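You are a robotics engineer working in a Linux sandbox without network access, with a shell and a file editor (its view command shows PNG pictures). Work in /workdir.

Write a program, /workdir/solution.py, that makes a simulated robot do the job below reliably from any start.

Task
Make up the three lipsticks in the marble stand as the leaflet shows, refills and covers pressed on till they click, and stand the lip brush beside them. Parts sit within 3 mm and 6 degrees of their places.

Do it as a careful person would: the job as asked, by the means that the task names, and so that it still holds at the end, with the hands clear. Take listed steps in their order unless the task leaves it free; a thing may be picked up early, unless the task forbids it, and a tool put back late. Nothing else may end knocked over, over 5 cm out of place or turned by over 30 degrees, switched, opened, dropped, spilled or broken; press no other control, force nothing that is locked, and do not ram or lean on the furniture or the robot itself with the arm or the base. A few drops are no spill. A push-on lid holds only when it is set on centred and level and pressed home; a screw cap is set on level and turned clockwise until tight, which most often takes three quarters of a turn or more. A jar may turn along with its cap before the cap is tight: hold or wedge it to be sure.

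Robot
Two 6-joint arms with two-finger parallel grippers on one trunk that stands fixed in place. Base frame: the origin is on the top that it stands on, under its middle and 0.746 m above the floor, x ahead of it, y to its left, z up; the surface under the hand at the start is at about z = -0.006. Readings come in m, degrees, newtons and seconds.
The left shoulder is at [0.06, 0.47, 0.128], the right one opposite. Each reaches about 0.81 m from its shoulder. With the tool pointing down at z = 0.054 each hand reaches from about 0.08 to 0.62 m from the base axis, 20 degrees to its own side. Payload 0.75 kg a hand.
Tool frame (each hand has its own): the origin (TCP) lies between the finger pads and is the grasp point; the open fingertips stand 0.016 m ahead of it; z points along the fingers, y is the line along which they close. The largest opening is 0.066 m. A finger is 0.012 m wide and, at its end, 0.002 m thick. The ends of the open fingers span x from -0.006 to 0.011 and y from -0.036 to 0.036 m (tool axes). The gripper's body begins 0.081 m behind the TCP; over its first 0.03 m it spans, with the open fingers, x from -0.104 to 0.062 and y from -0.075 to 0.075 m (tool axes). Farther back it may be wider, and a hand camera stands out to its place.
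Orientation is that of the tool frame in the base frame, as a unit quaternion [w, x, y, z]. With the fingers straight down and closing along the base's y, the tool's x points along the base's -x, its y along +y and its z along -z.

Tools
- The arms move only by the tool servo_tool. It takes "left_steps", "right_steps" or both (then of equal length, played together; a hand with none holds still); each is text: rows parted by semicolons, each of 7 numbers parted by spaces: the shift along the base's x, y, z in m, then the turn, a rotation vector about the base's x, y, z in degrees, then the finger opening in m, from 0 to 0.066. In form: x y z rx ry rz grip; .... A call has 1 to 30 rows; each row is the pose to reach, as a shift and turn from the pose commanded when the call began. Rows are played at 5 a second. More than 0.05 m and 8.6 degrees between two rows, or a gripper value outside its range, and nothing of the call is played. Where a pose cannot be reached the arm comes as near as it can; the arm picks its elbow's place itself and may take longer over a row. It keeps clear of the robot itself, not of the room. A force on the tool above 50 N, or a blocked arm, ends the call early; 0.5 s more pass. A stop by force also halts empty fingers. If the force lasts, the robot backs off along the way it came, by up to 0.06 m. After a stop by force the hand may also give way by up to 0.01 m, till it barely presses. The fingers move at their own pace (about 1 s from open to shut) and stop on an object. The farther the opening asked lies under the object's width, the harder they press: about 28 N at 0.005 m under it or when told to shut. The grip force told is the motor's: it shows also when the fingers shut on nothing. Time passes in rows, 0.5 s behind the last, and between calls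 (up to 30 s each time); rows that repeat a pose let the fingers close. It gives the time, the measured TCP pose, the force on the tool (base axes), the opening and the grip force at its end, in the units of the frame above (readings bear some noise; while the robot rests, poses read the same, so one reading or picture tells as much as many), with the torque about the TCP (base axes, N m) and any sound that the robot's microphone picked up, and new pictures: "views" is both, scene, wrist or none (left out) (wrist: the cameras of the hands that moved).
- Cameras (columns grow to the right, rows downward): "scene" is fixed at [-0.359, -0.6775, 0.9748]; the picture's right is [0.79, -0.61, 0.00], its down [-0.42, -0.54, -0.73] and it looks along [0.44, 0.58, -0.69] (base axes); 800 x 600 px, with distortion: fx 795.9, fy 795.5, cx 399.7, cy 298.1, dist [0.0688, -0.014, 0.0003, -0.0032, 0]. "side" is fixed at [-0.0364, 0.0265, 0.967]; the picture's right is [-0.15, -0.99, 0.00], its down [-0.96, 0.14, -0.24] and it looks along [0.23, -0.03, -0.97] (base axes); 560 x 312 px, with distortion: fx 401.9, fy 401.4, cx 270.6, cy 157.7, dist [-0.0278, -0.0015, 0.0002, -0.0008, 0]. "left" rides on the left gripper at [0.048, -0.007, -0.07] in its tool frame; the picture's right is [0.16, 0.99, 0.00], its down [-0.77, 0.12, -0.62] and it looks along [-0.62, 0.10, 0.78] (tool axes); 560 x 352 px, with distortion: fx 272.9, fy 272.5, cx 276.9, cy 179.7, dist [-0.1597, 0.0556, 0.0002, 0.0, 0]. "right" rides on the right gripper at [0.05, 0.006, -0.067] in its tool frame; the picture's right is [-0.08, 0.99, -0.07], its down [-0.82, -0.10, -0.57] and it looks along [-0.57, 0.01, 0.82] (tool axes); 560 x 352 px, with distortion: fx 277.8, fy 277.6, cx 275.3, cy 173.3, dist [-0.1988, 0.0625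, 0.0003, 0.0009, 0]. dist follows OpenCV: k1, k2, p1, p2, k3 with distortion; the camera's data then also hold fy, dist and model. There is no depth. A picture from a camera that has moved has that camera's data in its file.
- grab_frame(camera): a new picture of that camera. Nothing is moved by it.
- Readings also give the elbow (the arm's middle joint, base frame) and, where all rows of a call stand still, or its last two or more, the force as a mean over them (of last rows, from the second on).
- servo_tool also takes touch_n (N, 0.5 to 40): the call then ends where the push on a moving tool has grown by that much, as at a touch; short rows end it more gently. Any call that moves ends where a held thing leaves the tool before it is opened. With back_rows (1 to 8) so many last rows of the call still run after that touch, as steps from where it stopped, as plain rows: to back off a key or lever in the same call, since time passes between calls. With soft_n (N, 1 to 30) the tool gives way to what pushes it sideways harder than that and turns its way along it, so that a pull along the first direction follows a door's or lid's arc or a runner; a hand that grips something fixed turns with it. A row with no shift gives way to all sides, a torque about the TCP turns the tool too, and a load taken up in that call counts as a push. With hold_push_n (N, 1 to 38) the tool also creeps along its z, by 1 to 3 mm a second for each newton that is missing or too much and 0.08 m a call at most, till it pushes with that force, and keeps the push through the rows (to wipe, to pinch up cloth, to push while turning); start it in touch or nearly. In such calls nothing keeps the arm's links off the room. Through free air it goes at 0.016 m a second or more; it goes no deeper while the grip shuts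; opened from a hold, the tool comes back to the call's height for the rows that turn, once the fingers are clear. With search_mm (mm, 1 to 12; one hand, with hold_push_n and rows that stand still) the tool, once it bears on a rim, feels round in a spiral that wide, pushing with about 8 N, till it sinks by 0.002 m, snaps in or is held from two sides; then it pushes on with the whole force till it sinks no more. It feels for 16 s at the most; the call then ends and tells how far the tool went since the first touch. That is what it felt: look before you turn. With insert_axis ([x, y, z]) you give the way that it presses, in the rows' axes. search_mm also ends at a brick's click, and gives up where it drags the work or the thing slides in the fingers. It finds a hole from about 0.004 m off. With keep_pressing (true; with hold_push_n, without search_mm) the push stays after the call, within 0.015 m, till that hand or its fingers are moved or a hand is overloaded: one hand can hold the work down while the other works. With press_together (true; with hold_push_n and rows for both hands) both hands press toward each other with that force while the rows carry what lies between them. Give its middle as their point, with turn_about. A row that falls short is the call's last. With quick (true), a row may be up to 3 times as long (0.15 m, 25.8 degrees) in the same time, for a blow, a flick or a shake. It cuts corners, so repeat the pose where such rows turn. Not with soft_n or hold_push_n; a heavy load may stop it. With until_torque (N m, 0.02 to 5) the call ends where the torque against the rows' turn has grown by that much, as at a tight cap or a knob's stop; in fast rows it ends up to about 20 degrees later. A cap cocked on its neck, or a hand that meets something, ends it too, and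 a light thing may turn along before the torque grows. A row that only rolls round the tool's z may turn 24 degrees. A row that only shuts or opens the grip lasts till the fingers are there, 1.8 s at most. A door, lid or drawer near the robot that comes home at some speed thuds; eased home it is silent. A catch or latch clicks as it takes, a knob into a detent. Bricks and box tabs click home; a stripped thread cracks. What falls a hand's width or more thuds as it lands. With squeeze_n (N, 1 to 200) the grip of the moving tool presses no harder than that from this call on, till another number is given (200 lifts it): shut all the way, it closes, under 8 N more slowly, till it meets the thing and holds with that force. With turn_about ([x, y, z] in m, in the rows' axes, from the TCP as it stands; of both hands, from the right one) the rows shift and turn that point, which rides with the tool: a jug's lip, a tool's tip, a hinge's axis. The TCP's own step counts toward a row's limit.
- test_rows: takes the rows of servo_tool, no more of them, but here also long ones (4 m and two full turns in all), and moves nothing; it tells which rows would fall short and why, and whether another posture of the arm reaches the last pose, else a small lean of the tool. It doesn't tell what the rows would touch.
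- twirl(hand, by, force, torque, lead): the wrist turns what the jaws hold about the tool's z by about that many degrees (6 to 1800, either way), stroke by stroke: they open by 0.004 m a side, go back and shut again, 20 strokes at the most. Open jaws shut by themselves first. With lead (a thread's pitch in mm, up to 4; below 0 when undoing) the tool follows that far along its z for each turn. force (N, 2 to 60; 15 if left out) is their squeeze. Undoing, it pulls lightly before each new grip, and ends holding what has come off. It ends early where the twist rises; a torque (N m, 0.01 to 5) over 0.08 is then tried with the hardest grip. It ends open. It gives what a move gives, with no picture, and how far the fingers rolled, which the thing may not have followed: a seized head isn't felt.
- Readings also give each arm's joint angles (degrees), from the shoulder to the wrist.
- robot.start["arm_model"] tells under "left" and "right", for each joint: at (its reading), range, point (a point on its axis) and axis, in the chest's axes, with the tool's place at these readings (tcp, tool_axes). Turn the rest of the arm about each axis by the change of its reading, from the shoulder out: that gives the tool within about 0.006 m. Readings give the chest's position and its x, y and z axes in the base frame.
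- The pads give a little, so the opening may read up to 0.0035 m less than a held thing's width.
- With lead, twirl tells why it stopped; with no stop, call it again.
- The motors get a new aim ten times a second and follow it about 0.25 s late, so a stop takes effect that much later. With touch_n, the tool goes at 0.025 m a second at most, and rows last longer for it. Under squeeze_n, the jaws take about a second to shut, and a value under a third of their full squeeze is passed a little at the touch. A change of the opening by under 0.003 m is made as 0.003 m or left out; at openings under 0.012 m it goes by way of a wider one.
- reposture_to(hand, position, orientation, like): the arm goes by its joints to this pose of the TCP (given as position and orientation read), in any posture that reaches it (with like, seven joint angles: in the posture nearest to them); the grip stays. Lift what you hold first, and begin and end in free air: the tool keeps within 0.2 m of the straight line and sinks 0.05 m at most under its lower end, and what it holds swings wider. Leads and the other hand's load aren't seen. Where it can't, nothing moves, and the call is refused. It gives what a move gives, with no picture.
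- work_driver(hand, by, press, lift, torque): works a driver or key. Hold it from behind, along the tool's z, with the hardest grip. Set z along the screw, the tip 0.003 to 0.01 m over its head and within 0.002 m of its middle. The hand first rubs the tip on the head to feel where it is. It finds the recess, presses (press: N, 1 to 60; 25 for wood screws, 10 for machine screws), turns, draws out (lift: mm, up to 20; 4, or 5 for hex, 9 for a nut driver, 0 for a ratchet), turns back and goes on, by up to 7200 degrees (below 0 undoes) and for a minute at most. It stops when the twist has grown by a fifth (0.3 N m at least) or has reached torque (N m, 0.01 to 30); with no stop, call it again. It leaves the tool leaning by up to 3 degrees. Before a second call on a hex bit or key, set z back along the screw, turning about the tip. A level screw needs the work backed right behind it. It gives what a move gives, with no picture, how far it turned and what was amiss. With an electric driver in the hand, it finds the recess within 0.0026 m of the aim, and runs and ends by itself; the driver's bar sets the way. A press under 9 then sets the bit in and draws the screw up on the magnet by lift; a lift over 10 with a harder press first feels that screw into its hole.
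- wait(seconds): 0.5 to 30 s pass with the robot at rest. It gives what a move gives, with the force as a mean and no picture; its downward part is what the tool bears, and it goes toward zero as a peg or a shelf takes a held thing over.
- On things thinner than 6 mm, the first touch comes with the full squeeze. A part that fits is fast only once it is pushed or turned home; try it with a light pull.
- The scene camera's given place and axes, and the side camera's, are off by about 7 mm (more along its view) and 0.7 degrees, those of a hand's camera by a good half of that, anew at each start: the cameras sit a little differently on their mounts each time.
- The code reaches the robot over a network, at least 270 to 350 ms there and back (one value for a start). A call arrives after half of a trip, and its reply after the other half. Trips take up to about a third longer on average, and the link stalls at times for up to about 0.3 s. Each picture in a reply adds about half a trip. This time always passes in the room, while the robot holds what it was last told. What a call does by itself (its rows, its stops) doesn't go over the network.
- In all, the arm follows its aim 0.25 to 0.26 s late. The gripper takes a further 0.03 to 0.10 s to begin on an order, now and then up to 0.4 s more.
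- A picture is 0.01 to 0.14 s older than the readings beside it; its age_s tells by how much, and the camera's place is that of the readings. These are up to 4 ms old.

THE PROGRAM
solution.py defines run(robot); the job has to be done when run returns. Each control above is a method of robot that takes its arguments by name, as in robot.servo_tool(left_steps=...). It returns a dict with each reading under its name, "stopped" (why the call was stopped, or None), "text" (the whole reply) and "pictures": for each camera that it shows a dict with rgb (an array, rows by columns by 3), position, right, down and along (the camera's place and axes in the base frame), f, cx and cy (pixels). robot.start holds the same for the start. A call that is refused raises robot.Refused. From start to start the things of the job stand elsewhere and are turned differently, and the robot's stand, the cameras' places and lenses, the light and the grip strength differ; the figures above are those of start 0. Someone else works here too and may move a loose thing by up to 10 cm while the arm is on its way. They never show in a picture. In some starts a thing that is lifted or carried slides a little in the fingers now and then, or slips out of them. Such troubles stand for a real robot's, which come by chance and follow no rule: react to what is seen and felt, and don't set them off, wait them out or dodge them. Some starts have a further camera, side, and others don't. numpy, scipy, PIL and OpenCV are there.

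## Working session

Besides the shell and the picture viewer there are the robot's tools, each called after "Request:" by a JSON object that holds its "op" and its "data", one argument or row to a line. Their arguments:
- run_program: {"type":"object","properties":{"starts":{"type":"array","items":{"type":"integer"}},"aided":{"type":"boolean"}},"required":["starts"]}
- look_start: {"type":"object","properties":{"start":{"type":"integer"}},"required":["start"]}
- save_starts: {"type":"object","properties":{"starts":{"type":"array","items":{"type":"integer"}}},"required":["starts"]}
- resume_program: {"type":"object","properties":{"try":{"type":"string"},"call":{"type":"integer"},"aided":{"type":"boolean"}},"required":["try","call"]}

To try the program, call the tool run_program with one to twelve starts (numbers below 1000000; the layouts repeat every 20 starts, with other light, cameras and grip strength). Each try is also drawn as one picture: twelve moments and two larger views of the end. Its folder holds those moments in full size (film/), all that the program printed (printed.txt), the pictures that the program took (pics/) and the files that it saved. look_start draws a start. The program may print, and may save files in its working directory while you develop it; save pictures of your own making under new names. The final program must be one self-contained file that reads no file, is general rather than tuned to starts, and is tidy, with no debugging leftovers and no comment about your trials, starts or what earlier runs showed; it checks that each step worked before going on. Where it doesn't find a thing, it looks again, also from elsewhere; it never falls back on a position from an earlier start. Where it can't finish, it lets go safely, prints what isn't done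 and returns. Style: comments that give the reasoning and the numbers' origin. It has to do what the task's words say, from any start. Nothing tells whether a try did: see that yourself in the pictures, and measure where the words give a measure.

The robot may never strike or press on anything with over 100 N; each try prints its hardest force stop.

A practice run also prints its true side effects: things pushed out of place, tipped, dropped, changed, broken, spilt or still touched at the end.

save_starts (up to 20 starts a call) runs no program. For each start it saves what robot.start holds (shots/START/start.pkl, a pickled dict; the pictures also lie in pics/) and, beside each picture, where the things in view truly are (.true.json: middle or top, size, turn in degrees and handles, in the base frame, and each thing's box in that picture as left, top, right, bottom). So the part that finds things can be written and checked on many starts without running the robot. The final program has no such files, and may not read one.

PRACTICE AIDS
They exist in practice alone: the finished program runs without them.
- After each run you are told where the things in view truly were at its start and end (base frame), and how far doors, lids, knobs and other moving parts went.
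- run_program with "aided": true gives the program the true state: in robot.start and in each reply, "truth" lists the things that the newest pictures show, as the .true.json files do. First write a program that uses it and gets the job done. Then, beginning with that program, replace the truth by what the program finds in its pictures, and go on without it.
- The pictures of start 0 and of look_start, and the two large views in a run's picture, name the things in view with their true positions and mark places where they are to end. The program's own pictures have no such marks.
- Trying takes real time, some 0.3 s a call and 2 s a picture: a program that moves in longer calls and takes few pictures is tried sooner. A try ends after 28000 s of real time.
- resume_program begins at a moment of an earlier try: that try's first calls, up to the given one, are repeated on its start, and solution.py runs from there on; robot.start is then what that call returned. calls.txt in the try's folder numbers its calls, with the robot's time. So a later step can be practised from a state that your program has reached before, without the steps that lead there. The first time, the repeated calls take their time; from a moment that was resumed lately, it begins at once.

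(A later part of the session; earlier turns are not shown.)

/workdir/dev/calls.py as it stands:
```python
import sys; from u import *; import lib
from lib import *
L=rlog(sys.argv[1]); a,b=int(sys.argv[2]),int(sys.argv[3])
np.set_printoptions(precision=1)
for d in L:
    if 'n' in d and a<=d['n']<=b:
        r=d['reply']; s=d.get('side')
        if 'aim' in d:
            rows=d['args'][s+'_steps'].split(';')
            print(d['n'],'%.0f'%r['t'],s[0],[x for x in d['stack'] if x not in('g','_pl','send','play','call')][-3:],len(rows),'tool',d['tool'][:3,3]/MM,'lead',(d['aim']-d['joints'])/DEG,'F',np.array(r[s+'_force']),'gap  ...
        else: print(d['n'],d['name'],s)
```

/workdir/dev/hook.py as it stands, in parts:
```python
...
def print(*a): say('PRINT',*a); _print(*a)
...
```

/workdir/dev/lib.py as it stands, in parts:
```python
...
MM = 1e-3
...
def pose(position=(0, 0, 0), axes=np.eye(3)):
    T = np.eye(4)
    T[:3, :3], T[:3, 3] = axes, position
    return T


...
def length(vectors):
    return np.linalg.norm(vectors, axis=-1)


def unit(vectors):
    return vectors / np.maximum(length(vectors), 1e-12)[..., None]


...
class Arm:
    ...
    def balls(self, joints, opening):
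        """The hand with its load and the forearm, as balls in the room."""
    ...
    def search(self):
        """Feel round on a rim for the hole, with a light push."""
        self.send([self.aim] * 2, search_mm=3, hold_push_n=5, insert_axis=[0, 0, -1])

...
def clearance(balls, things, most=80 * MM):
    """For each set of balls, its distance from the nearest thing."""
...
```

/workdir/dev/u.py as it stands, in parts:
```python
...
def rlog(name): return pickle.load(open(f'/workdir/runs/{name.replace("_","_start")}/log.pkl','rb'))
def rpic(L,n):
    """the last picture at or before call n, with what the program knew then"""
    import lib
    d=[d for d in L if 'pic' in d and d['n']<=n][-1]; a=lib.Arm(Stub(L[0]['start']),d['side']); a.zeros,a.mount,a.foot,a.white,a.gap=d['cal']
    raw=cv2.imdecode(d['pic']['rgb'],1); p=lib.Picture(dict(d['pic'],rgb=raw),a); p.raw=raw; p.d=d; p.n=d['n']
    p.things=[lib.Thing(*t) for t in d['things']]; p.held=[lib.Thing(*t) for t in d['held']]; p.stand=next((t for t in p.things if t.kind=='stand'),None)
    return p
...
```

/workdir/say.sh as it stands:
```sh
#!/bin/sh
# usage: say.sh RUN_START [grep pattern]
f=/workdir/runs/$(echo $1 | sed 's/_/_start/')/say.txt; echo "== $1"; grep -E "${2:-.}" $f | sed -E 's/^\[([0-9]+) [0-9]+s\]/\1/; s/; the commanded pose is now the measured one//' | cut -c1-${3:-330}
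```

```bash
cd /workdir/dev; python calls.py 010_0 493 497 q; python calls.py 010_0 518 538 q;python calls.py 010_0 1103 1113 q; cat > t.py <<'E'
import sys; from u import *
L=rlog('010_0')
for d in L:
    if d.get('n') in (495,): print(d['n'],{k:v for k,v in d['reply'].items() if k!='truth'},'\n')
print(L[0]['start']['arm_model']['right'])
E
python t.py
```

```text
493 1097 l ['set_in', 'travel', 'follow'] 20 tool [156.4  74.5 138.3] lead [-0.   0.  -0.9 -0.3  0.2  0.4] F [-3.3  2.9 -0.5] gap 13.6   ('q', array([-58.1,  15.2,  95.5, -41.4,  80.9,   7.7]))
494 1101 l ['set_in', 'travel', 'follow'] 16 tool [103.4  -7.9 114.3] lead [-0.1 -0.2 -0.7 -0.6 -0.4  0.3] F [-1.3  5.3 -0.1] gap 13.6   ('q', array([-69.6,  32.9,  71.8, -40.4,  88.6, -66.4]))
495 1106 r ['post_watcher', 'look', 'follow'] 20 tool [ -64.4 -123.6  213.3] lead [-0.1 10.4 -4.  -9.8  1.2  0.1] F [ 2.2 -3.1 -1.9] gap 65.8   ('q', array([121.8,   8.6,  86.4, -23.4, 101.1,  58.3]))
496 1108 r ['post_watcher', 'look', 'follow'] 3 tool [ -63.6 -122.4  213.1] lead [ -0.1  22.9  -8.1 -20.4   2.8   0.1] F [ 0.7 -2.   0.5] gap 65.8   ('q', array([121.8,   8.7,  86.4, -23.8, 101. ,  58.3]))
497 grab_frame right
518 grab_frame right
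519 1140 r ['park', 'travel', 'follow'] 20 tool [ 314.3 -493.3  373.8] lead [ 28.6  -9.8  21.1 -24.1 -27.7  13.4] F [-2.7  0.9 -3.5] gap 65.8   ('q', array([-20.5,  -8.2,  73.4,  23.4, 125.5,  -9.5]))
520 1141 r ['park', 'travel', 'follow'] 3 tool [ 314.4 -504.8  373.7] lead [ 22.9 -11.   21.7 -23.3 -27.9  11. ] F [-2.2  1.6 -3.9] gap 65.8   ('q', array([-22.9,  -7.8,  73. ,  23.3, 125.7, -11. ]))
521 1146 l ['park', 'travel', 'follow'] 19 tool [330.2 473.7 302.9] lead [ 0.1 -1.2  0.5  0.1 -0.3 -0.2] F [ 2.1 -1.   1.3] gap 29.8   ('q', array([ -0.1, -17.6,  94.2,  -0.1,  98.1,   0.2]))
522 1147 r ['look_around', 'look', 'follow'] 17 tool [ 314.5 -504.8  373.8] lead [ 65.3  27.   17.3  -4.  -37.8  -5.1] F [-2.2  1.2 -2.5] gap 65.8   ('q', array([-22.9,  -7.8,  73. ,  23.3, 125.7, -11. ]))
523 grab_frame right
524 1149 r ['look_around', 'look', 'follow'] 20 tool [ 315.7 -507.1  374.9] lead [ 57.8  20.2   0.2 -16.4 -13.   42.6] F [-1.9  1.2 -3. ] gap 65.8   ('q', array([-23.2,  -7.5,  72.5,  23.3, 125.7, -10.9]))
525 1151 r ['look_around', 'look', 'follow'] 7 tool [ 240.8 -373.2  244. ] lead [ 33.8  64.4 -49.1  -3.   13.7  31.7] F [ 0.3 -0.2  1.2] gap 65.8   ('q', array([ 26.2, -28.5, 114.4,   2.5,  96.5,  19. ]))
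526 grab_frame right
527 1154 r ['look_around', 'look', 'follow'] 18 tool [ 211.2 -593.8  353.4] lead [128.   30.8  11.4 -36.8 -50.5 166.4] F [-1.7  1.9 -2.4] gap 65.8   ('q', array([-58.5, -18.5,  88.5,  24.2, 125.5, -52.4]))
528 grab_frame right
529 1156 r ['look_around', 'look', 'follow'] 20 tool [ 214.4 -597.6  354.5] lead [24.4  7.   1.8  0.2 -8.3 11.5] F [-1.3  1.7 -2.3] gap 65.8   ('q', array([-58.3, -17.6,  87.4,  24.2, 125.6, -52. ]))
530 1160 r ['look_around', 'look', 'follow'] 16 tool [ 137.2 -179.4  140.3] lead [ -9.3  23.9 -21.2   3.9   8.7 -16.9] F [ 0.3 -0.6  1.5] gap 65.8   ('q', array([ 61.6,  -4. , 113.6,  20.9,  80.7,  17.9]))
531 grab_frame right
532 1165 r ['look_around', 'look', 'follow'] 18 tool [ 101.2 -135.6  133.8] lead [ -9.6   8.7  -9.   -0.1  -8.5 -14.9] F [-1.2 -4.5 -0.6] gap 65.8   ('q', array([ 80.2,  15. ,  91.8,   4.7, 100.6, 138.3]))
533 grab_frame right
534 1170 r ['look_around', 'look', 'follow'] 14 tool [ 184.  -159.5  146.9] lead [ -2.   10.6 -11.8  -1.8  -7.2  -6.9] F [0.9 1.1 1.5] gap 65.8   ('q', array([ 48.2,  10. , 101.5,  34.1,  94.6, 167.4]))
535 grab_frame right
536 1173 r ['look_around', 'look', 'follow'] 10 tool [  95.5 -187.9  136.5] lead [ -6.2   7.9  -6.8  -2.2  -8.7 -11.9] F [ 0.4 -2.9  0.2] gap 65.8   ('q', array([ 71. ,   2.1, 108.9,  17.3,  92.3, 159.4]))
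537 grab_frame right
538 1179 r ['look_around', 'look', 'follow'] 20 tool [  31.3 -261.5  122.9] lead [-28.5   2.    2.3   1.9 -23.1 -28.9] F [-1.8  2.7  0.2] gap 65.8   ('q', array([130.3, -26.5, 143.9, -34.6,  73.4, 116.5]))
1103 grab_frame left
1104 2537 l ['do_step', 'back_off', 'press'] 1 tool [318.2  81.7  99.8] lead [-0.  -0.9 -0.3 -0.6 -0.2  0.3] F [-2.7  1.9 -0.3] gap 65.8   ('q', array([-36.4,  26. ,  92.5, -56.2,  73.5, 136.8]))
1105 2538 l ['do_step', 'back_off', 'set_fingers'] 2 tool [318.2  81.7  99.8] lead [-0.  -0.9 -0.3 -0.6 -0.2  0.3] F [-2.7  2.4 -1.4] gap 65.8   ('q', array([-36.4,  26. ,  92.5, -56.2,  73.5, 136.8]))
1106 2543 l ['back_off', 'rise', 'follow'] 20 tool [321.3  83.5 226.7] lead [-0.2 -1.9 -0.7 -0.9 -0.1  0.3] F [ 1.1 -0.2 -3.3] gap 65.5   ('q', array([-36.1,  19.1,  77.5, -52.7,  88.1, 118. ]))
1107 2544 r ['do_step', 'back_off', 'press'] 1 tool [245.4  48.9 134.3] lead [ 0.7 -6.   8.9 -0.1 -3.6 -0.9] F [-3.4 -7.7 -0.4] gap 27.1   ('q', array([66.2, 40.3, 46.1,  9. , 91.9, 76.7]))
1108 2545 r ['do_step', 'back_off', 'set_fingers'] 2 tool [245.5  49.  134.3] lead [ 0.7 -6.   8.9 -0.1 -3.6 -0.9] F [-0.8 -3.1  1.7] gap 35.0   ('q', array([66.2, 40.4, 46.1,  9. , 91.9, 76.7]))
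1109 2547 r ['back_off', 'rise', 'follow'] 7 tool [259.5  65.6 154.4] lead [ 0.8 -9.7  8.9 -0.4 -0.9 -2.9] F [-2.7 -6.  -3. ] gap 35.0   ('q', array([ 65.3,  54.9,  14.7,   9.7, 109. ,  81.1]))
1110 2552 l ['park', 'travel', 'follow'] 20 tool [347.9 438.1 292.9] lead [ 0.3 -1.3  0.4  0.2  0.1 -0.2] F [4.  0.1 2.1] gap 65.8   ('q', array([ -3.7, -14. ,  92.7,  -5.2,  96.7,  11.4]))
1111 2553 l ['park', 'travel', 'follow'] 4 tool [330.7 472.6 303.2] lead [ 0.4 -1.   0.5  0.1 -0.  -0.1] F [ 2.8 -0.2  1.6] gap 65.8   ('q', array([ -0.4, -17.8,  94.3,  -0.1,  97.8,   0.1]))
1112 2554 r ['park', 'travel', 'follow'] 20 tool [262.4  73.7 141.1] lead [-65.4 -75.8  81.7  -9.7  -9.8 -79.8] F [ 0.4 -0.7  1. ] gap 35.0   ('q', array([ 65.4,  57. ,  13.1,   9.7, 107.5,  79.8]))
1113 2555 r ['park', 'travel', 'follow'] 20 tool [262.5  73.7 140.9] lead [-15.4 -18.5  19.   -2.3  -2.5 -18.9] F [-0.6 -0.3  0.5] gap 35.0   ('q', array([ 65.4,  57. ,  13.1,   9.7, 107.5,  79.9]))
495 {'stopped': None, 'text': "t: 1106.5\nleft_position: [0.1021, -0.0149, 0.1231]\nleft_orientation: [-0.357, -0.023, 0.933, -0.027]\nleft_force: [-1.3, 4.4, -0.1]\nleft_moment: [0.08, -0.04, -0.04]\nleft_finger_gap: 0.0136\nleft_gripper_force: 27.9\nleft_joint angles: [69.6, 32.9, 0.0, 71.8, 40.4, 88.6, 66.4]\nleft_elbow: [0.134, 0.2701, 0.348]\nright_position: [-0.0575, -0.1326, 0.2139]\nright_orientation: [0.203, -0.501, 0.83, -0.136]\nright_force: [2.2, -3.1, -1.9]\nright_moment: [0.05, 0.05, 0.02]\nright_finger_gap: 0.0658\nright_gripper_force: 0.1\nright_joint angles: [121.8, 8.6, 0.0, 86.4, -23.4, 101.1, 58.3]\nright_elbow: [0.0049, -0.3821, 0.4162]\nright hand out of reach, approached as far as the arm can: row 19 (row 19: the arm would meet the robot's body; short by 0.021 m and 5.0 degrees)\nright joints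 allow a turn about the tool's z of: [110.0, 0.0]\nchest position: [-0.0, -0.0002, 0.1279]\nchest axes: [[1.0, 0.0, 0.0], [0.0, 1.0, 0.0], [0.0, 0.0, 1.0]]", 't': 1106.5, 'left_position': [0.1021, -0.0149, 0.1231], 'left_orientation': [-0.357, -0.023, 0.933, -0.027], 'left_force': [-1.3, 4.4, -0.1], 'left_moment': [0.08, -0.04, -0.04], 'left_finger_gap': 0.0136, 'left_gripper_force': 27.9, 'left_joint angles': [69.6, 32.9, 0.0, 71.8, 40.4, 88.6, 66.4], 'left_elbow': [0.134, 0.2701, 0.348], 'right_position': [-0.0575, -0.1326, 0.2139], 'right_orientation': [0.203, -0.501, 0.83, -0.136], 'right_force': [2.2, -3.1, -1.9], 'right_moment': [0.05, 0.05, 0.02], 'right_finger_gap': 0.0658, 'right_gripper_force': 0.1, 'right_joint angles': [121.8, 8.6, 0.0, 86.4, -23.4, 101.1, 58.3], 'right_elbow': [0.0049, -0.3821, 0.4162], 'right hand out of reach, approached as far as the arm can': "row 19 (row 19: the arm would meet the robot's body; short by 0.021 m and 5.0 degrees)", "right joints allow a turn about the tool's z of": [110.0, 0.0], 'chest position': [-0.0, -0.0002, 0.1279], 'chest axes': [[1.0, 0.0, 0.0], [0.0, 1.0, 0.0], [0.0, 0.0, 1.0]]} 

{'at': [38.63, -1.01, 0.0, 86.84, 0.15, 95.08, 38.46], 'range': [[-175.0, 175.0], [-104.0, 70.0], [0.0, 0.0], [2.0, 178.0], [-175.0, 175.0], [-105.0, 126.0], [-175.0, 175.0]], 'point': [[0.06, -0.47, -0.048], [0.06, -0.47, 0.0], [0.06, -0.47, 0.0], [0.1024, -0.4361, 0.301], [0.2582, -0.3116, 0.3156], [0.3361, -0.2493, 0.3228], [0.3346, -0.2501, 0.2181]], 'axis': [[0.0, 0.0, 1.0], [-0.6243, 0.7812, 0.0], [0.0, 0.0, 0.0], [-0.6243, 0.7812, 0.0], [0.7791, 0.6227, 0.0727], [-0.6245, 0.781, 0.0026], [-0.0141, -0.008, -0.9999]], 'slides': [False, False, False, False, False, False, False], 'tcp': [0.3334, -0.2509, 0.1231], 'tool_axes': [[-0.9999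, -0.0023, 0.0133], [-0.0024, 1.0, -0.0079], [-0.0133, -0.008, -0.9999]]}
```

```bash
cd /workdir/dev; python calls.py 010_0 1084 1102 q; ls ../runs/010_start0 ../runs/010_start0/film; grep -n "^0 \|^start 0" -A12 ../truth.txt | head -30
```

```text
1084 2459 r ['set_in', 'sink', 'creep'] 3 tool [223.4  -1.7  59.5] lead [ 1.  -3.   3.2  0.3 -1.2  0. ] F [ 1.3 -5.2  0.7] gap 11.0   ('q', array([67.3, 30.2, 78.3,  7.3, 70.6, 75.8]))
1085 2461 r ['set_in', 'sink', 'creep'] 4 tool [223.1  -0.5  59.4] lead [ 0.9 -2.8  3.9  0.3 -1.5 -0. ] F [1.3 0.5 5.8] gap 11.0   ('q', array([67.4, 30.2, 78.4,  7.2, 70.3, 75.7]))
1086 2463 r ['set_in', 'sink', 'creep'] 4 tool [223.5  -0.3  58. ] lead [ 0.9 -2.8  3.6  0.4 -1.  -0. ] F [ 2.7 -1.1  4.6] gap 11.0   ('q', array([67.4, 30.2, 78.6,  7.2, 69.8, 75.7]))
1087 2464 r ['set_in', 'sink', 'creep'] 4 tool [223.4  -0.6  57.9] lead [ 0.9 -2.7  3.8  0.4 -1.2  0.1] F [2.3 1.1 6.9] gap 11.0   ('q', array([67.4, 30.2, 78.6,  7.2, 69.9, 75.6]))
1088 2466 r ['set_in', 'sink', 'creep'] 4 tool [223.2  -0.7  57.4] lead [ 0.9 -2.7  3.6  0.4 -1.2  0.2] F [4.2 1.1 4.7] gap 11.0   ('q', array([67.4, 30.2, 78.8,  7.2, 69.7, 75.6]))
1089 2483 r ['set_in', 'sink', 'search'] 2 tool [223.3  -4.1  51.9] lead [ 1.4 -2.8  2.7 -0.4 -0.6  1.3] F [-2.4 -6.7  4.4] gap 11.0   ('q', array([66.9, 30.3, 79.7,  8. , 69.2, 74.5]))
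1090 2484 r ['set_in', 'sink', 'creep'] 3 tool [224.2  -1.6  51.7] lead [ 1.3 -2.5  2.8 -0.4 -1.1  1. ] F [-2.7 -6.8  7.8] gap 11.2   ('q', array([67. , 30.5, 79.4,  8. , 68.8, 74.7]))
1091 2486 r ['set_in', 'sink', 'creep'] 3 tool [224.5  -1.1  51.6] lead [ 1.4 -2.7  3.  -0.6 -1.2  1.3] F [-2.5 -8.   8.1] gap 11.2   ('q', array([66.9, 30.7, 79.2,  8.1, 69. , 74.4]))
1092 2503 r ['set_in', 'sink', 'search'] 2 tool [224.7   1.4  50. ] lead [ 1.2 -3.1  3.4 -0.3 -1.   1.4] F [-2.8 -7.3  7.5] gap 11.2   ('q', array([67.1, 31.1, 78.7,  7.8, 68.7, 74.3]))
1093 2504 r ['set_in', 'sink', 'creep'] 4 tool [225.3   2.8  49.9] lead [ 1.2 -3.   4.3 -0.3 -1.   0.9] F [-0.7 -2.7 11. ] gap 11.2   ('q', array([67.1, 31.1, 78.7,  7.9, 68.3, 74.8]))
1094 2506 r ['set_in', 'sink', 'creep'] 4 tool [225.3   2.6  49.7] lead [ 1.3 -3.   4.3 -0.5 -0.7  0.8] F [-0.7 -2.2 12.7] gap 11.2   ('q', array([67. , 31.1, 78.7,  8. , 68.4, 74.9]))
1095 2523 r ['set_in', 'sink', 'search'] 2 tool [225.2   5.2  48.3] lead [ 1.1 -4.3  6.3 -0.2 -2.6  0.8] F [-1.6 -3.5  4.7] gap 11.0   ('q', array([67.2, 32.5, 76.7,  7.7, 70.2, 74.9]))
1096 2525 r ['set_in', 'sink', 'creep'] 3 tool [226.3  10.1  48.3] lead [ 1.1 -6.1  7.  -0.3 -2.3  0.7] F [2.7 8.2 1.6] gap 11.0   ('q', array([67.3, 32.8, 76.2,  7.9, 69.5, 75. ]))
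1097 2526 r ['set_in', 'sink', 'creep'] 4 tool [225.9  10.6  47.8] lead [ 1.  -6.3  7.3 -0.3 -2.6  0.6] F [3.1 6.3 0.9] gap 11.0   ('q', array([67.3, 33. , 75.9,  7.9, 69.7, 75.1]))
1098 2527 r ['set_in', 'let_go', 'press'] 2 tool [227.3  18.3  53.4] lead [ 0.7 -4.8  6.   0.  -2.4 -0. ] F [-2.7 -7.2  1.1] gap 11.0   ('q', array([67.3, 33.9, 73.2,  8.3, 71.1, 75. ]))
1099 2529 r ['set_in', 'let_go', 'set_fingers'] 2 tool [227.8  20.6  53.7] lead [ 0.7 -5.2  6.8 -0.1 -2.7 -0. ] F [-2. -5. -1.] gap 27.1   ('q', array([67.3, 34.3, 72.4,  8.4, 71.4, 75. ]))
1100 2533 r ['set_in', 'let_go', 'creep'] 17 tool [230.4  30.8 129.5] lead [ 0.7 -7.5  7.6 -0.3 -3.   0.4] F [ 0.4  0.6 -3. ] gap 27.1   ('q', array([67.1, 34. , 58.2,  8.8, 86.2, 75.6]))
1101 2534 r ['set_in', 'rise', 'follow'] 3 tool [243.3  48.9 137.3] lead [ 0.7 -6.8  9.9 -0.3 -4.2 -0.1] F [-2.9 -6.8 -2.7] gap 27.1   ('q', array([66.4, 39.9, 46.3,  9.1, 92. , 75.9]))
1102 grab_frame right
../runs/010_start0:
calls.txt
film
film.png
log.pkl
pics
printed.txt
say.txt
solution.py

../runs/010_start0/film:
00_0s.png
01_79s.png
02_138s.png
03_299s.png
04_581s.png
05_893s.png
06_1107s.png
07_1526s.png
08_2086s.png
09_2708s.png
10_3016s.png
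11_3360s.png
```

View /workdir/start0/pics/000_scene.png

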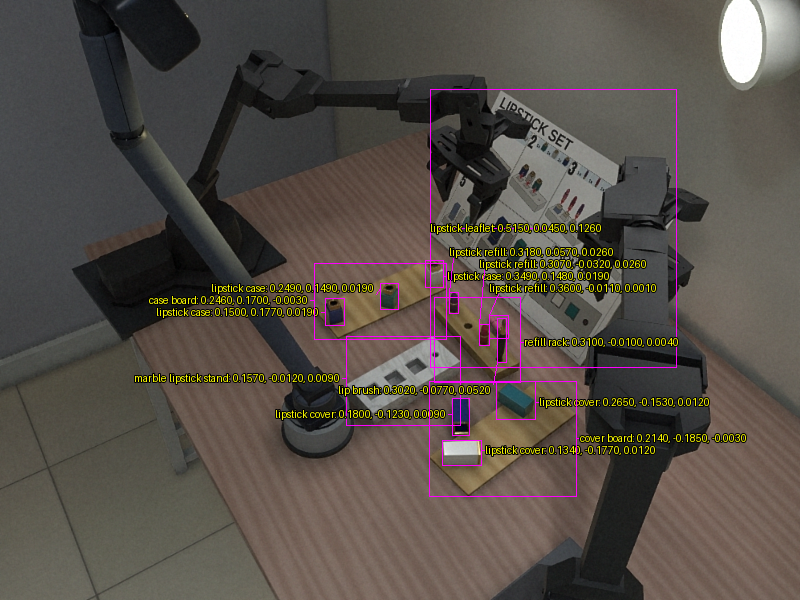

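```bash
cd /workdir/dev; python calls.py 010_0 1042 1068 ; cat > t.py <<'E'
import sys; from u import *
from lib import *
L=rlog('010_0')
for d in L:
    if 'aim' in d and 'search_mm' in d['args']:
        t=d['reply']['text']; print(d['n'],d['reply']['stopped'],'##',[l for l in t[t.index('right_elbow'):].split('\n')[1:] if not l.startswith(('chest','stops'))and 'allow' not in l])
p=rpic(L,736); a=p.arm; d=[d for d in L if d.get('n')==738][0]
lf=[t for t in p.things if t.kind=='leaflet'][0]; print(lf.pose)
b=a.balls(d['joints'],.066); n=unit(-lf.pose[:3,2]*[1,1,0]); s=(b[:,:3]-lf.place)@n+b[:,3]; i=s.argmax(); print(b[i],s[i],n,clearance(b,[lf]))
print(d['reply']['text'][-400:]); print(d['args'])
E
python t.py
```

```text
1042 2350 r ['set_in', 'sink', 'creep'] 4 tool [227.1  -0.8  66.6] lead [ 0.2 -0.4  0.   0.2 -0.2 -0. ] F [ 0.5 -1.6  1.4] gap 11.2   
1043 2352 r ['set_in', 'sink', 'creep'] 4 tool [226.9  -0.3  62.3] lead [ 0.1 -0.4  0.2  0.2 -0.3 -0.1] F [ 0.3 -0.1  0.9] gap 11.2   
1044 2353 r ['set_in', 'sink', 'creep'] 4 tool [227.2  -0.5  58.8] lead [ 0.2 -0.3  0.2  0.2 -0.4  0. ] F [ 0.  -0.2  1.3] gap 11.2   
1045 2355 r ['set_in', 'sink', 'creep'] 4 tool [227.2  -0.4  55. ] lead [ 0.2 -0.3  0.1  0.2 -0.2  0. ] F [1.5 0.2 0.7] gap 11.2   
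1046 2356 r ['set_in', 'sink', 'creep'] 4 tool [227.5   0.8  54.9] lead [ 0.2 -0.3  0.8  0.1 -0.9  0.3] F [-1.5 -2.6  9.5] gap 11.2   
1047 2358 r ['set_in', 'sink', 'creep'] 4 tool [227.5   0.8  54.8] lead [ 0.2 -0.2  0.7 -0.  -0.8  0.4] F [ 1.4  1.2 12.1] gap 11.2   
1048 2375 r ['set_in', 'sink', 'search'] 2 tool [227.5   1.7  54.1] lead [ 0.1 -0.8  1.6  0.1 -1.6  0.9] F [-2.9 -8.6  8. ] gap 11.2   
1049 2378 r ['set_in', 'settle', 'creep'] 8 tool [227.7   3.3  79.4] lead [-0.  -2.7  0.8  0.2 -0.6 -0.1] F [ 1.   0.5 -2.4] gap 11.2   
1050 2379 r ['set_in', 'settle', 'creep'] 3 tool [226.5   3.6  79.6] lead [-0.1 -2.9  1.8  0.2 -1.1 -0.5] F [ 2.3  5.6 -0.3] gap 11.2   
1051 2380 r ['set_in', 'settle', 'creep'] 3 tool [226.7   4.1  80.8] lead [-0.3 -3.2  2.3  0.4 -1.5 -0.6] F [ 1.8  4.8 -1.3] gap 11.2   
1052 2382 r ['set_in', 'settle', 'creep'] 3 tool [225.7   4.   82.2] lead [-0.4 -2.9  1.9  0.1 -1.1 -0.6] F [2.  6.2 0. ] gap 11.2   
1053 grab_frame right
1054 grab_frame left
1055 2384 r ['set_in', 'settle', 'creep'] 4 tool [227.8   6.8  77.1] lead [-0.5 -1.3  1.3  0.3 -1.  -0.5] F [-2.4 -4.7  0.1] gap 11.2   
1056 2386 r ['set_in', 'settle', 'creep'] 3 tool [228.5   4.   75. ] lead [-0.3 -1.9  1.5  0.1 -0.7 -0.1] F [ 1.   3.  -0.5] gap 11.2   
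1057 2387 r ['set_in', 'settle', 'creep'] 3 tool [229.1   4.3  75.3] lead [-0.2 -1.3  1.2 -0.  -0.9 -0. ] F [-0.5 -4.4  0.8] gap 11.2   
1058 2389 r ['set_in', 'settle', 'creep'] 2 tool [229.2   4.4  77.6] lead [-0.2 -2.1  2.5  0.1 -1.8  0. ] F [1.  1.1 0.9] gap 11.2   
1059 2390 r ['set_in', 'sink', 'creep'] 3 tool [228.8   4.2  74.4] lead [-0.2 -2.1  2.2  0.  -1.4  0. ] F [1.4 3.2 1. ] gap 11.2   
1060 2392 r ['set_in', 'sink', 'creep'] 4 tool [229.4   2.5  69.7] lead [-0.1 -1.1  1.7  0.1 -1.   0.1] F [0.7 0.1 2.2] gap 11.2   
1061 2393 r ['set_in', 'sink', 'creep'] 4 tool [229.6   2.8  64.4] lead [-0.  -1.2  1.7  0.2 -1.   0.1] F [0.4 1.1 2.1] gap 11.2   
1062 2395 r ['set_in', 'sink', 'creep'] 4 tool [229.6   2.5  60.5] lead [-0.  -0.9  1.4  0.3 -0.8 -0.1] F [0.7 1.8 2.1] gap 11.2   
1063 2396 r ['set_in', 'sink', 'creep'] 3 tool [229.    2.4  56.5] lead [-0.  -1.   0.8  0.2 -0.8 -0.2] F [-2.  -3.3 -0.1] gap 11.2   
1064 2398 r ['set_in', 'sink', 'creep'] 3 tool [229.7   2.9  53.7] lead [-0.  -1.   1.   0.2 -1.1 -0.4] F [-1.2 -5.1  3. ] gap 11.2   
1065 2400 r ['set_in', 'sink', 'creep'] 4 tool [229.3   3.6  53.8] lead [-0.  -0.7  1.5  0.1 -1.2 -0. ] F [-1.1 -3.   8. ] gap 11.2   
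1066 2401 r ['set_in', 'sink', 'creep'] 3 tool [229.2   3.6  53.8] lead [-0.1 -0.8  1.3 -0.  -1.   0.1] F [-2.  -5.8  4.5] gap 11.2   
1067 2418 r ['set_in', 'sink', 'search'] 2 tool [230.1   6.4  52.8] lead [-0.1 -1.5  2.4  0.1 -1.5 -1.1] F [-1.  -2.8  8.6] gap 11.0   
1068 2419 r ['set_in', 'sink', 'creep'] 3 tool [230.3   6.2  52.8] lead [-0.2 -2.8  2.8  0.2 -1.5 -0.4] F [2.7 4.9 4.9] gap 11.0   
862 stopped in row 2 (right hand): it sank and bears again, or is held from two sides; the commanded pose is now the measured one ## ['the right tool went since the first touch: [0.0013, -0.0044, -0.008]', 'stopped in row 2 (right hand): it sank and bears again, or is held from two sides; the commanded pose is now the measured one']
865 None ## ['the right tool went since the first touch: [0.0003, 0.0018, -0.0001]']
1048 None ## ['the right tool went since the first touch: [0.0001, 0.0012, -0.0009]']
1067 None ## ['the right tool went since the first touch: [0.0011, 0.0027, -0.0008]']
1070 None ## ['the right tool went since the first touch: [0.0008, 0.0025, -0.0005]']
1089 None ## ['the right tool went since the first touch: [-0.0002, -0.0036, -0.0055]']
1092 None ## ['the right tool went since the first touch: [0.0003, 0.0022, -0.0018]']
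1095 None ## ['the right tool went since the first touch: [0.0001, 0.0026, -0.0016]']
1241 None ## ['the left tool went since the first touch: [-0.0008, 0.0007, -0.0009]']
1244 None ## ['the left tool went since the first touch: [-0.0003, 0.0002, -0.0008]']
1373 None ## ['the left tool went since the first touch: [-0.0008, 0.0006, -0.0012]']
1376 None ## ['the left tool went since the first touch: [-0.0004, 0.0004, -0.0011]']
1379 None ## ['the left tool went since the first touch: [0.0007, -0.0008, -0.0009]']
1395 None ## ['the left tool went since the first touch: [0.0001, -0.0009, -0.0011]']
1398 None ## ['the left tool went since the first touch: [-0.0008, 0.0006, -0.0008]']
[[-0.0492  0.4829 -0.8743  0.4901]
 [-0.9988 -0.0262  0.0418  0.052 ]
 [-0.0027  0.8753  0.4836  0.131 ]
 [ 0.      0.      0.      1.    ]]
[ 0.613  -0.2665  0.1866  0.024 ] 0.16193267061164698 [ 0.9989 -0.0477 -0.    ] 0.020852515601669647
0.2769, -0.4261, 0.3389]
right joints allow a turn about the tool's z of: [100.0, -240.0]
chest position: [0.0001, -0.0002, 0.1279]
chest axes: [[1.0, 0.0001, 0.0], [-0.0001, 1.0, 0.0], [0.0, 0.0, 1.0]]
stops so far: 2, the hardest at 91 N
stopped in row 9 (right hand): the force on the tool passed its limit at 91 N (the readings are from after the stop); the commanded pose is now the measured one
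{'right_steps': '0.01987 -0.00814 0.00116 1.61545 3.46800 -5.77603 0.06600;0.03956 -0.01780 0.00216 3.32284 6.93287 -11.40843 0.06600;0.05895 -0.02900 0.00302 5.12098 10.39635 -16.88847 0.06600;0.07788 -0.04176 0.00373 7.00833 13.85983 -22.20733 0.06600;0.09622 -0.05607 0.00430 8.98300 17.32434 -27.35612 0.06600;0.11439 -0.04245 -0.01610 12.66126 19.75169 -29.35186 0.06600;0.13181 -0.03030 -0.03781 16.22075 22.19378 -31.67779 0.06600;0.14838 -0.01972 -0.06091 19.64492 24.64056 -34.32733 0.06600;0.14838 -0.01972 -0.06091 19.64492 24.64056 -34.32733 0.06600'}
```

```bash
cd /workdir; ./say.sh 010_2 . 230; ./say.sh 010_5 . 230 | tail -22
```

```text
== 010_2
56 cal True 1.035
91 SURVEY stand 0.64 leaf 0.59 rack 0.49 re 0.71 re 0.72 br 0.65 co 0.64 ca 0.61 re 0.60 ca 0.60 co 0.57 co 0.54 ca 0.37
98 leaflet ('navy', 'white', 'teal')
102 leaflet ('red', 'purple', 'pink')
109 inspect case [309.2 93.4 14.9] 0.68 [-0.8 -0.5 -1.2] lean 0 (-0.43 -0.03 0.35)
115 inspect case [361.5 87.4 17.2] 0.58 [-0.2 -0.6 -0.6] lean 20 (0.06 0.32 0.18)
121 inspect case [434.6 131.6 21.3] 0.50 [-0.5 -0.9 -1.4] lean 0 (0.10 -0.21 0.59)
121 PLAN navy case direct left c3.7 lean 1 -20 w25
124  look 0.57 [-0.2 -0.3 0.0 -0.0 -0.0 -0.5]
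132  gap 24.2 of 24.8
138  gauge 0.70 [0.2 -0.1 0.6 -0.1 -0.3 0.4] rel [-60.2 -0.6 43.2] t1 true [-60.5 -0.6 42.7] y1 t1
144  gauge 0.72 [0.3 -0.3 -0.6 -0.3 -0.9 0.2] rel [-60.2 -0.0 22.0] t1 true [-59.8 0.0 21.4] y0 t1
152  sink True [-0.2 1.4 16.5]F-1 [0.2 -0.3 14.4]F3 [0.6 -0.8 14.4]F0 [0.6 -0.9 14.5]F1 S[0.1 -0.8 0.5]F8
158  DONE True true [-59.1 -0.7 2.9] y-1 t0 stand [-0.3 0.5 -0.8]
159 PLAN white case direct left c2.4 lean 0 -0 w25
162 PRINT Trying again: the white case is no longer where it was.
202 SURVEY stand 0.60 leaf 0.64 rack 0.50 re 0.73 re 0.69 br 0.61 co 0.71 co 0.64 re 0.63 ca 0.62 co 0.53 ca 0.43 br 0.32
209 inspect case [303.5 111.8 14.3] 0.68 [-0.1 0.5 -0.4] lean 0 (-0.25 -0.19 0.26)
216 inspect case [439.2 193.2 20.9] 0.49 [-0.2 -0.6 -1.2] lean 0 (0.11 -0.17 0.52)
216 PLAN teal case direct left c4.6 lean 20 20 w25
219  look 0.66 [-0.5 0.3 0.0 -0.0 -0.0 -0.9]
226  gap 24.2 of 24.8
235  gauge 0.71 [1.0 0.3 0.9 -0.4 -1.0 -0.3] rel [22.2 1.7 41.4] t1 true [22.6 0.8 40.8] y0 t1
241  gauge 0.76 [-0.5 0.5 0.2 -1.0 1.0 -0.6] rel [25.1 -0.5 24.0] t2 true [25.2 -0.6 23.3] y1 t1
252  sink True [-0.1 0.9 17.6]F-1 [0.1 -0.4 14.7]F1 [-0.2 0.0 12.6]F2 [-0.0 -0.0 9.6]F1 [-0.1 0.1 6.4]F1 [0.4 0.2 3.8]F0 [0.0 0.2 1.3]F5 [0.3 -0.0 1.4]F2
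258  DONE True true [24.3 -0.2 2.9] y1 t0 stand [-0.5 -0.5 -0.2]
260 PLAN white case direct left c2.3 lean 0 -0 w25
263  look 0.56 [-0.0 -0.3 0.0 0.0 -0.0 0.4]
268  gap 24.2 of 24.8
276  gauge 0.52 [-0.7 -0.5 0.7 0.5 1.1 -0.5] rel [-19.0 1.9 42.7] t1 true [-19.1 1.7 42.7] y-1 t0
282  gauge 0.57 [-0.2 -0.6 0.1 -1.3 -0.7 1.2] rel [-16.1 -1.4 22.3] t1 true [-16.6 -1.9 21.4] y0 t1
291  sink True [-0.2 0.9 17.7]F0 [0.1 0.7 15.2]F3 [-0.7 -0.3 11.4]F2 [-0.4 -0.6 6.9]F2 [-0.7 -0.3 4.1]F2 [-0.4 -0.4 0.8]F2
297  DONE True true [-17.8 -0.1 2.9] y-1 t0 stand [0.3 0.2 0.3]
307 inspect refill [450.7 2.9 26.4] 0.82 [-0.3 -0.1 -1.3] lean 0 (0.57 0.46 0.21)
314 inspect refill [441.5 -41.9 26.0] 0.73 [0.5 0.2 -0.5] lean 0 (0.71 0.08 0.29)
322 inspect refill [497.3 89.7 1.7] 0.72 [1.3 -0.5 -1.2] lean 90 (0.69 -0.03 0.29)
322 PRINT Trying again: no hand gets at the red refill.
365 SURVEY stand 0.62 leaf 0.63 rack 0.48 re 0.75 re 0.74 br 0.57 co 0.66 co 0.66 co 0.52
371 inspect refill [450.7 2.5 26.2] 0.76 [-0.2 0.4 -1.0] lean 0 (0.53 0.20 0.20)
379 inspect refill [441.7 -42.2 25.5] 0.73 [-0.2 0.2 -0.3] lean 0 (0.71 0.04 0.31)
379 PRINT Trying again: a refill is not to be seen.
423 SURVEY stand 0.64 leaf 0.63 rack 0.50 re 0.73 re 0.67 br 0.56 co 0.71 co 0.52 co 0.51
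430 inspect refill [450.7 2.3 26.1] 0.74 [-0.7 0.5 -1.0] lean 0 (0.51 0.14 0.23)
438 inspect refill [441.7 -42.1 25.2] 0.74 [-0.3 0.3 0.2] lean 0 (0.72 0.11 0.32)
438 PRINT Trying again: a refill is not to be seen.
483 SURVEY stand 0.61 leaf 0.65 rack 0.47 re 0.53 re 0.71 br 0.65 co 0.64 co 0.62 re 0.62 co 0.49 br 0.43
489 inspect refill [450.6 2.8 26.3] 0.77 [-0.6 0.0 -1.1] lean 0 (0.57 0.24 0.20)
497 inspect refill [441.7 -42.3 25.6] 0.72 [0.1 0.3 -0.3] lean 0 (0.75 0.10 0.30)
506 inspect refill [498.7 89.0 1.7] 0.75 [-0.2 -0.7 -0.9] lean 90 (0.93 0.06 0.20)
506 PRINT Trying again: no hand gets at the red refill.
550 SURVEY stand 0.64 leaf 0.65 rack 0.53 re 0.75 re 0.71 br 0.66 co 0.66 co 0.57 co 0.45
556 inspect refill [450.5 2.5 26.2] 0.75 [-0.3 0.5 -1.1] lean 0 (0.51 0.25 0.25)
565 inspect refill [441.9 -42.0 25.7] 0.71 [0.0 -0.0 -0.3] lean 0 (0.67 0.01 0.32)
565 PRINT Trying again: a refill is not to be seen.
609 SURVEY stand 0.61 leaf 0.64 rack 0.49 re 0.74 re 0.70 br 0.55 re 0.69 co 0.63 co 0.59 co 0.48
616 inspect refill [450.7 2.8 26.2] 0.74 [-0.7 0.2 -0.7] lean 0 (0.55 0.16 0.25)
624 inspect refill [441.6 -41.9 25.5] 0.75 [-0.1 0.2 -0.2] lean 0 (0.75 0.28 0.35)
632 inspect refill [499.5 89.5 0.6] 0.74 [-0.9 -0.5 0.5] lean 90 (0.67 0.05 0.28)
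632 PLAN purple refill direct left c2.7 lean 10 10 w16
637  look 0.81 [-0.6 -0.1 0.0 0.0 -0.0 0.9]
646  gap 13.9 of 15.5
654  gauge 0.75 [-0.7 1.0 1.3 0.7 -0.9 -0.0] rel [-17.5 0.2 63.3] t2 true [-17.8 -0.1 62.2] y-13 t1
660  gauge 0.78 [-0.1 -0.2 0.4 0.1 -0.3 0.0] rel [-17.9 -0.5 53.7] t0 true [-18.3 -1.0 52.5] y-13 t1
670  sink True [-0.1 -1.5 21.7]F1 [-0.7 1.2 16.9]F-0 [-2.0 2.7 11.7]F-0 [0.1 0.1 9.4]F2 [0.0 0.3 5.7]F1 [-0.2 0.5 2.5]F0 [0.1 0.1 2.2]F8
672 SOUND heard snap
672  sink True [0.1 0.1 2.2]F8 P[0.3 -0.0 2.0]F11 P[-0.0 0.3 0.9]F15
678  DONE True true [-17.8 -0.1 33.0] y-13 t0 stand [0.0 -0.7 0.1]
680 PLAN pink refill direct right c3.1 lean 20 -20 w16
684  look 0.75 [-1.1 -0.3 0.0 -0.0 0.0 -0.3]
692  gap 13.9 of 15.5
698  gauge 0.74 [-0.6 0.1 2.1 2.1 -0.4 -0.0] rel [21.0 2.1 77.0] t2 true [20.9 1.7 75.8] y-29 t0
704  gauge 0.72 [0.0 -0.2 0.1 0.1 0.1 -0.0] rel [24.0 -0.4 54.3] t0 true [23.9 -1.0 53.4] y-29 t2
713  sink True [0.5 0.8 21.7]F-1 [-0.7 0.2 16.1]F0 [-0.5 -0.3 9.8]F1 [-0.6 -1.1 4.1]F-0 [0.9 1.4 2.3]F10 [0.8 1.8 2.4]F5
717 SOUND heard snap
717  sink True [0.8 1.8 2.4]F5 P[0.5 1.2 2.2]F10 P[-0.5 -0.8 2.1]F14 P[-1.7 -4.3 2.0]F20 P[-2.9 -6.5 0.8]F29
723  DONE True true [23.5 0.3 33.0] y-29 t0 stand [-2.4 -4.4 -0.7]
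724 PRINT Trying again: no hand gets at the red refill.
766 SURVEY stand 0.60 leaf 0.63 rack 0.61 br 0.60 co 0.63 co 0.60 co 0.49
766 PRINT Trying again: a refill is not to be seen.
773 PRINT Giving up: 7 attempts at the refills were not enough.
779 PRINT Not done: 1 refill(s) not in place.
779 PRINT Not done: 3 cover(s) not in place.
779 PRINT Not done: 1 brush(s) not in place.
575  sink True [-0.1 0.8 11.1]F-2 [0.3 0.3 8.3]F3 [0.0 1.0 8.0]F6 [0.5 0.7 3.7]F1 [0.6 1.2 2.2]F4 [0.3 1.2 2.0]F6
577 SOUND heard snap
577  sink True [0.3 1.2 2.0]F6 P[0.3 1.3 2.0]F8 P[0.4 1.7 0.8]F17
583  DONE True true [25.1 -0.1 40.1] y-2 t0 stand [0.7 -0.1 0.0]
591 inspect brush [352.7 -82.9 45.8] 0.64 [-2.3 -0.7 -5.8] lean 0 (0.00 0.00 1.00)
591 PLAN black brush direct right c1.8 lean 0 -0 w11
594  look 0.58 [-2.1 0.2 0.0 0.0 0.0 0.0]
599  gap 10.1 of 11.4
606  gauge 0.69 [2.9 -1.9 5.4 0.1 0.3 -0.0] rel [66.9 1.0 86.0] t1 true [66.9 0.8 86.6] y-42 t1
612  gauge 0.65 [0.2 0.5 0.4 0.1 -0.2 0.0] rel [62.9 -1.3 58.2] t0 true [62.9 -0.8 59.1] y-43 t1
620  sink True [-0.7 -0.7 25.4]F1 [0.1 -1.0 18.8]F1 [0.7 0.7 13.7]F1 [0.3 0.6 9.0]F1 [1.6 1.6 5.7]F1 [1.7 1.3 3.1]F2 [1.0 2.1 2.0]F4 [1.0 2.2 2.0]F10
626  DONE False true [62.2 0.1 31.7] y-43 t0 stand [-0.8 1.5 0.7]
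626 PRINT Trying again: the black brush is not home.
671 SURVEY stand 0.58 leaf 0.70 rack 0.52 br 0.65
680 inspect brush [290.6 -6.3 42.8] 0.67 [0.0 -0.4 -1.5] lean 0 (0.00 0.00 1.00)
680 PLAN black brush direct right c1.9 lean 0 -0 w11
683  look 0.41 [-1.3 1.2 0.0 -0.0 -0.0 -0.7]
688  gap 10.1 of 11.4
695  gauge 0.64 [2.5 0.4 5.9 -1.2 -0.9 0.0] rel [63.4 1.0 73.4] t2 true [64.1 0.9 75.0] y34 t1
700  gauge 0.63 [0.3 -0.1 0.7 0.6 0.6 0.0] rel [63.1 -1.0 59.5] t1 true [63.9 -1.5 61.2] y33 t1
712  sink True [-0.7 -0.1 25.2]F2 [-0.3 1.1 22.9]F0 [-0.2 0.8 20.8]F2 [0.2 -0.8 16.4]F0 [1.7 2.0 15.6]F2 [1.3 2.0 11.5]F2 [0.9 0.8 7.5]F1 [0.8 0.6 5.7]F2 [0.8 0.6 5.2]F1 [0.8 1.0 4.5]F2 S[-1.1 -1.9 0.7]F2
718  DONE True true [62.5 0.2 31.7] y33 t0 stand [-2.0 -0.8 -1.3]
```

```bash
cd /workdir/dev; cat > moves.py <<'E'
import sys; from u import *
from lib import *
np.set_printoptions(precision=0)
for run in sys.argv[1:]:
  L=rlog(run); known=[]; print('==',run)
  for d in [dict(n=0,reply=L[0]['start'],stack=[])]+[d for d in L if 'n' in d]:
    for t in d['reply'].get('truth') or []:
        c=np.array(t['centre']); same=[k for k in known if k['name']==t['name']]
        k=min(same,key=lambda k:length(k['c']-c)) if same else None
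        single=not t['name'].endswith(('case','refill','cover'))
        if k is None or (not single and d['n']==0 and length(k['c']-c)>.003): known.append(dict(name=t['name'],c=c,yaw=t['yaw'],n=d['n'])); continue
        if single:
            if length(k['c']-c)>.006 and 'brush' not in t['name']: print(k['n'],'->',d['n'],t['name'],k['c']/MM,k['yaw'],'->',c/MM,t['yaw'],[x for x in d['stack'] if x not in('g','_pl','send','play','call','_pic')][-3:]); k.update(c=c,yaw=t['yaw'])
            k['n']=d['n']
E
python moves.py 010_2 010_0 010_3 010_5 009_13 009_5; cat ../runs/010_start2/printed.txt | tail -30; sed -n 3p ../truth.txt | cut -c1-1200
```

```text
== 010_2
159 -> 160 marble lipstick stand [253. -47.   9.] 137.0 -> [372.  90.   9.] -151.0 ['come_down', 'travel', 'follow']
159 -> 160 case board [325. 146.  -3.] -96.0 -> [328. 185.  -3.] -78.0 ['come_down', 'travel', 'follow']
== 010_0
576 -> 577 marble lipstick stand [157. -12.   9.] 0.0 -> [164.  -7.   9.] -1.0 ['back_off', 'rise', 'follow']
868 -> 869 marble lipstick stand [164.  -7.   9.] -1.0 -> [163.  -1.   9.] -4.0 ['set_in', 'press_home', 'press']
1048 -> 1049 marble lipstick stand [163.  -1.   9.] -4.0 -> [164.   5.   9.] -4.0 ['set_in', 'settle', 'creep']
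1070 -> 1071 marble lipstick stand [164.   5.   9.] -4.0 -> [168.  10.   9.] -2.0 ['set_in', 'settle', 'creep']
1077 -> 1078 marble lipstick stand [168.  10.   9.] -2.0 -> [164.   5.   9.] -5.0 ['set_in', 'settle', 'creep']
1095 -> 1096 marble lipstick stand [164.   5.   9.] -5.0 -> [162.  11.   9.] -2.0 ['set_in', 'sink', 'creep']
1099 -> 1100 marble lipstick stand [162.  11.   9.] -2.0 -> [164.  18.   9.] 3.0 ['set_in', 'let_go', 'creep']
1244 -> 1245 marble lipstick stand [164.  18.   9.] 3.0 -> [160.  23.   9.] 5.0 ['set_in', 'sink', 'creep']
1247 -> 1248 marble lipstick stand [160.  23.   9.] 5.0 -> [157.  30.   9.] 9.0 ['set_in', 'let_go', 'creep']
1379 -> 1380 marble lipstick stand [157.  30.   9.] 9.0 -> [151.  37.   9.] 13.0 ['set_in', 'settle', 'creep']
1388 -> 1389 marble lipstick stand [151.  37.   9.] 13.0 -> [157.  37.   9.] 12.0 ['set_in', 'settle', 'creep']
== 010_3
535 -> 536 marble lipstick stand [182. -14.  10.] 91.0 -> [184.  -8.  10.] 90.0 ['set_in', 'press_home', 'press']
== 010_5
189 -> 190 marble lipstick stand [226.  13.   6.] -18.0 -> [229.   4.   6.] -19.0 ['set_in', 'sink', 'search']
463 -> 464 marble lipstick stand [229.   4.   6.] -19.0 -> [231.  10.   6.] -21.0 ['set_in', 'press_home', 'press']
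== 009_13
== 009_5
Trying again: the white case is no longer where it was.
Trying again: no hand gets at the red refill.
Trying again: a refill is not to be seen.
Trying again: a refill is not to be seen.
Trying again: no hand gets at the red refill.
Trying again: a refill is not to be seen.
Trying again: no hand gets at the red refill.
Trying again: a refill is not to be seen.
Giving up: 7 attempts at the refills were not enough.
Not done: 1 refill(s) not in place.
Not done: 3 cover(s) not in place.
Not done: 1 brush(s) not in place.
real 1478s
  cover board            [0.214, -0.185, -0.003] [0.085, 0.227, 0.006] -88.0 0 [-0.006, -0.001] 
```

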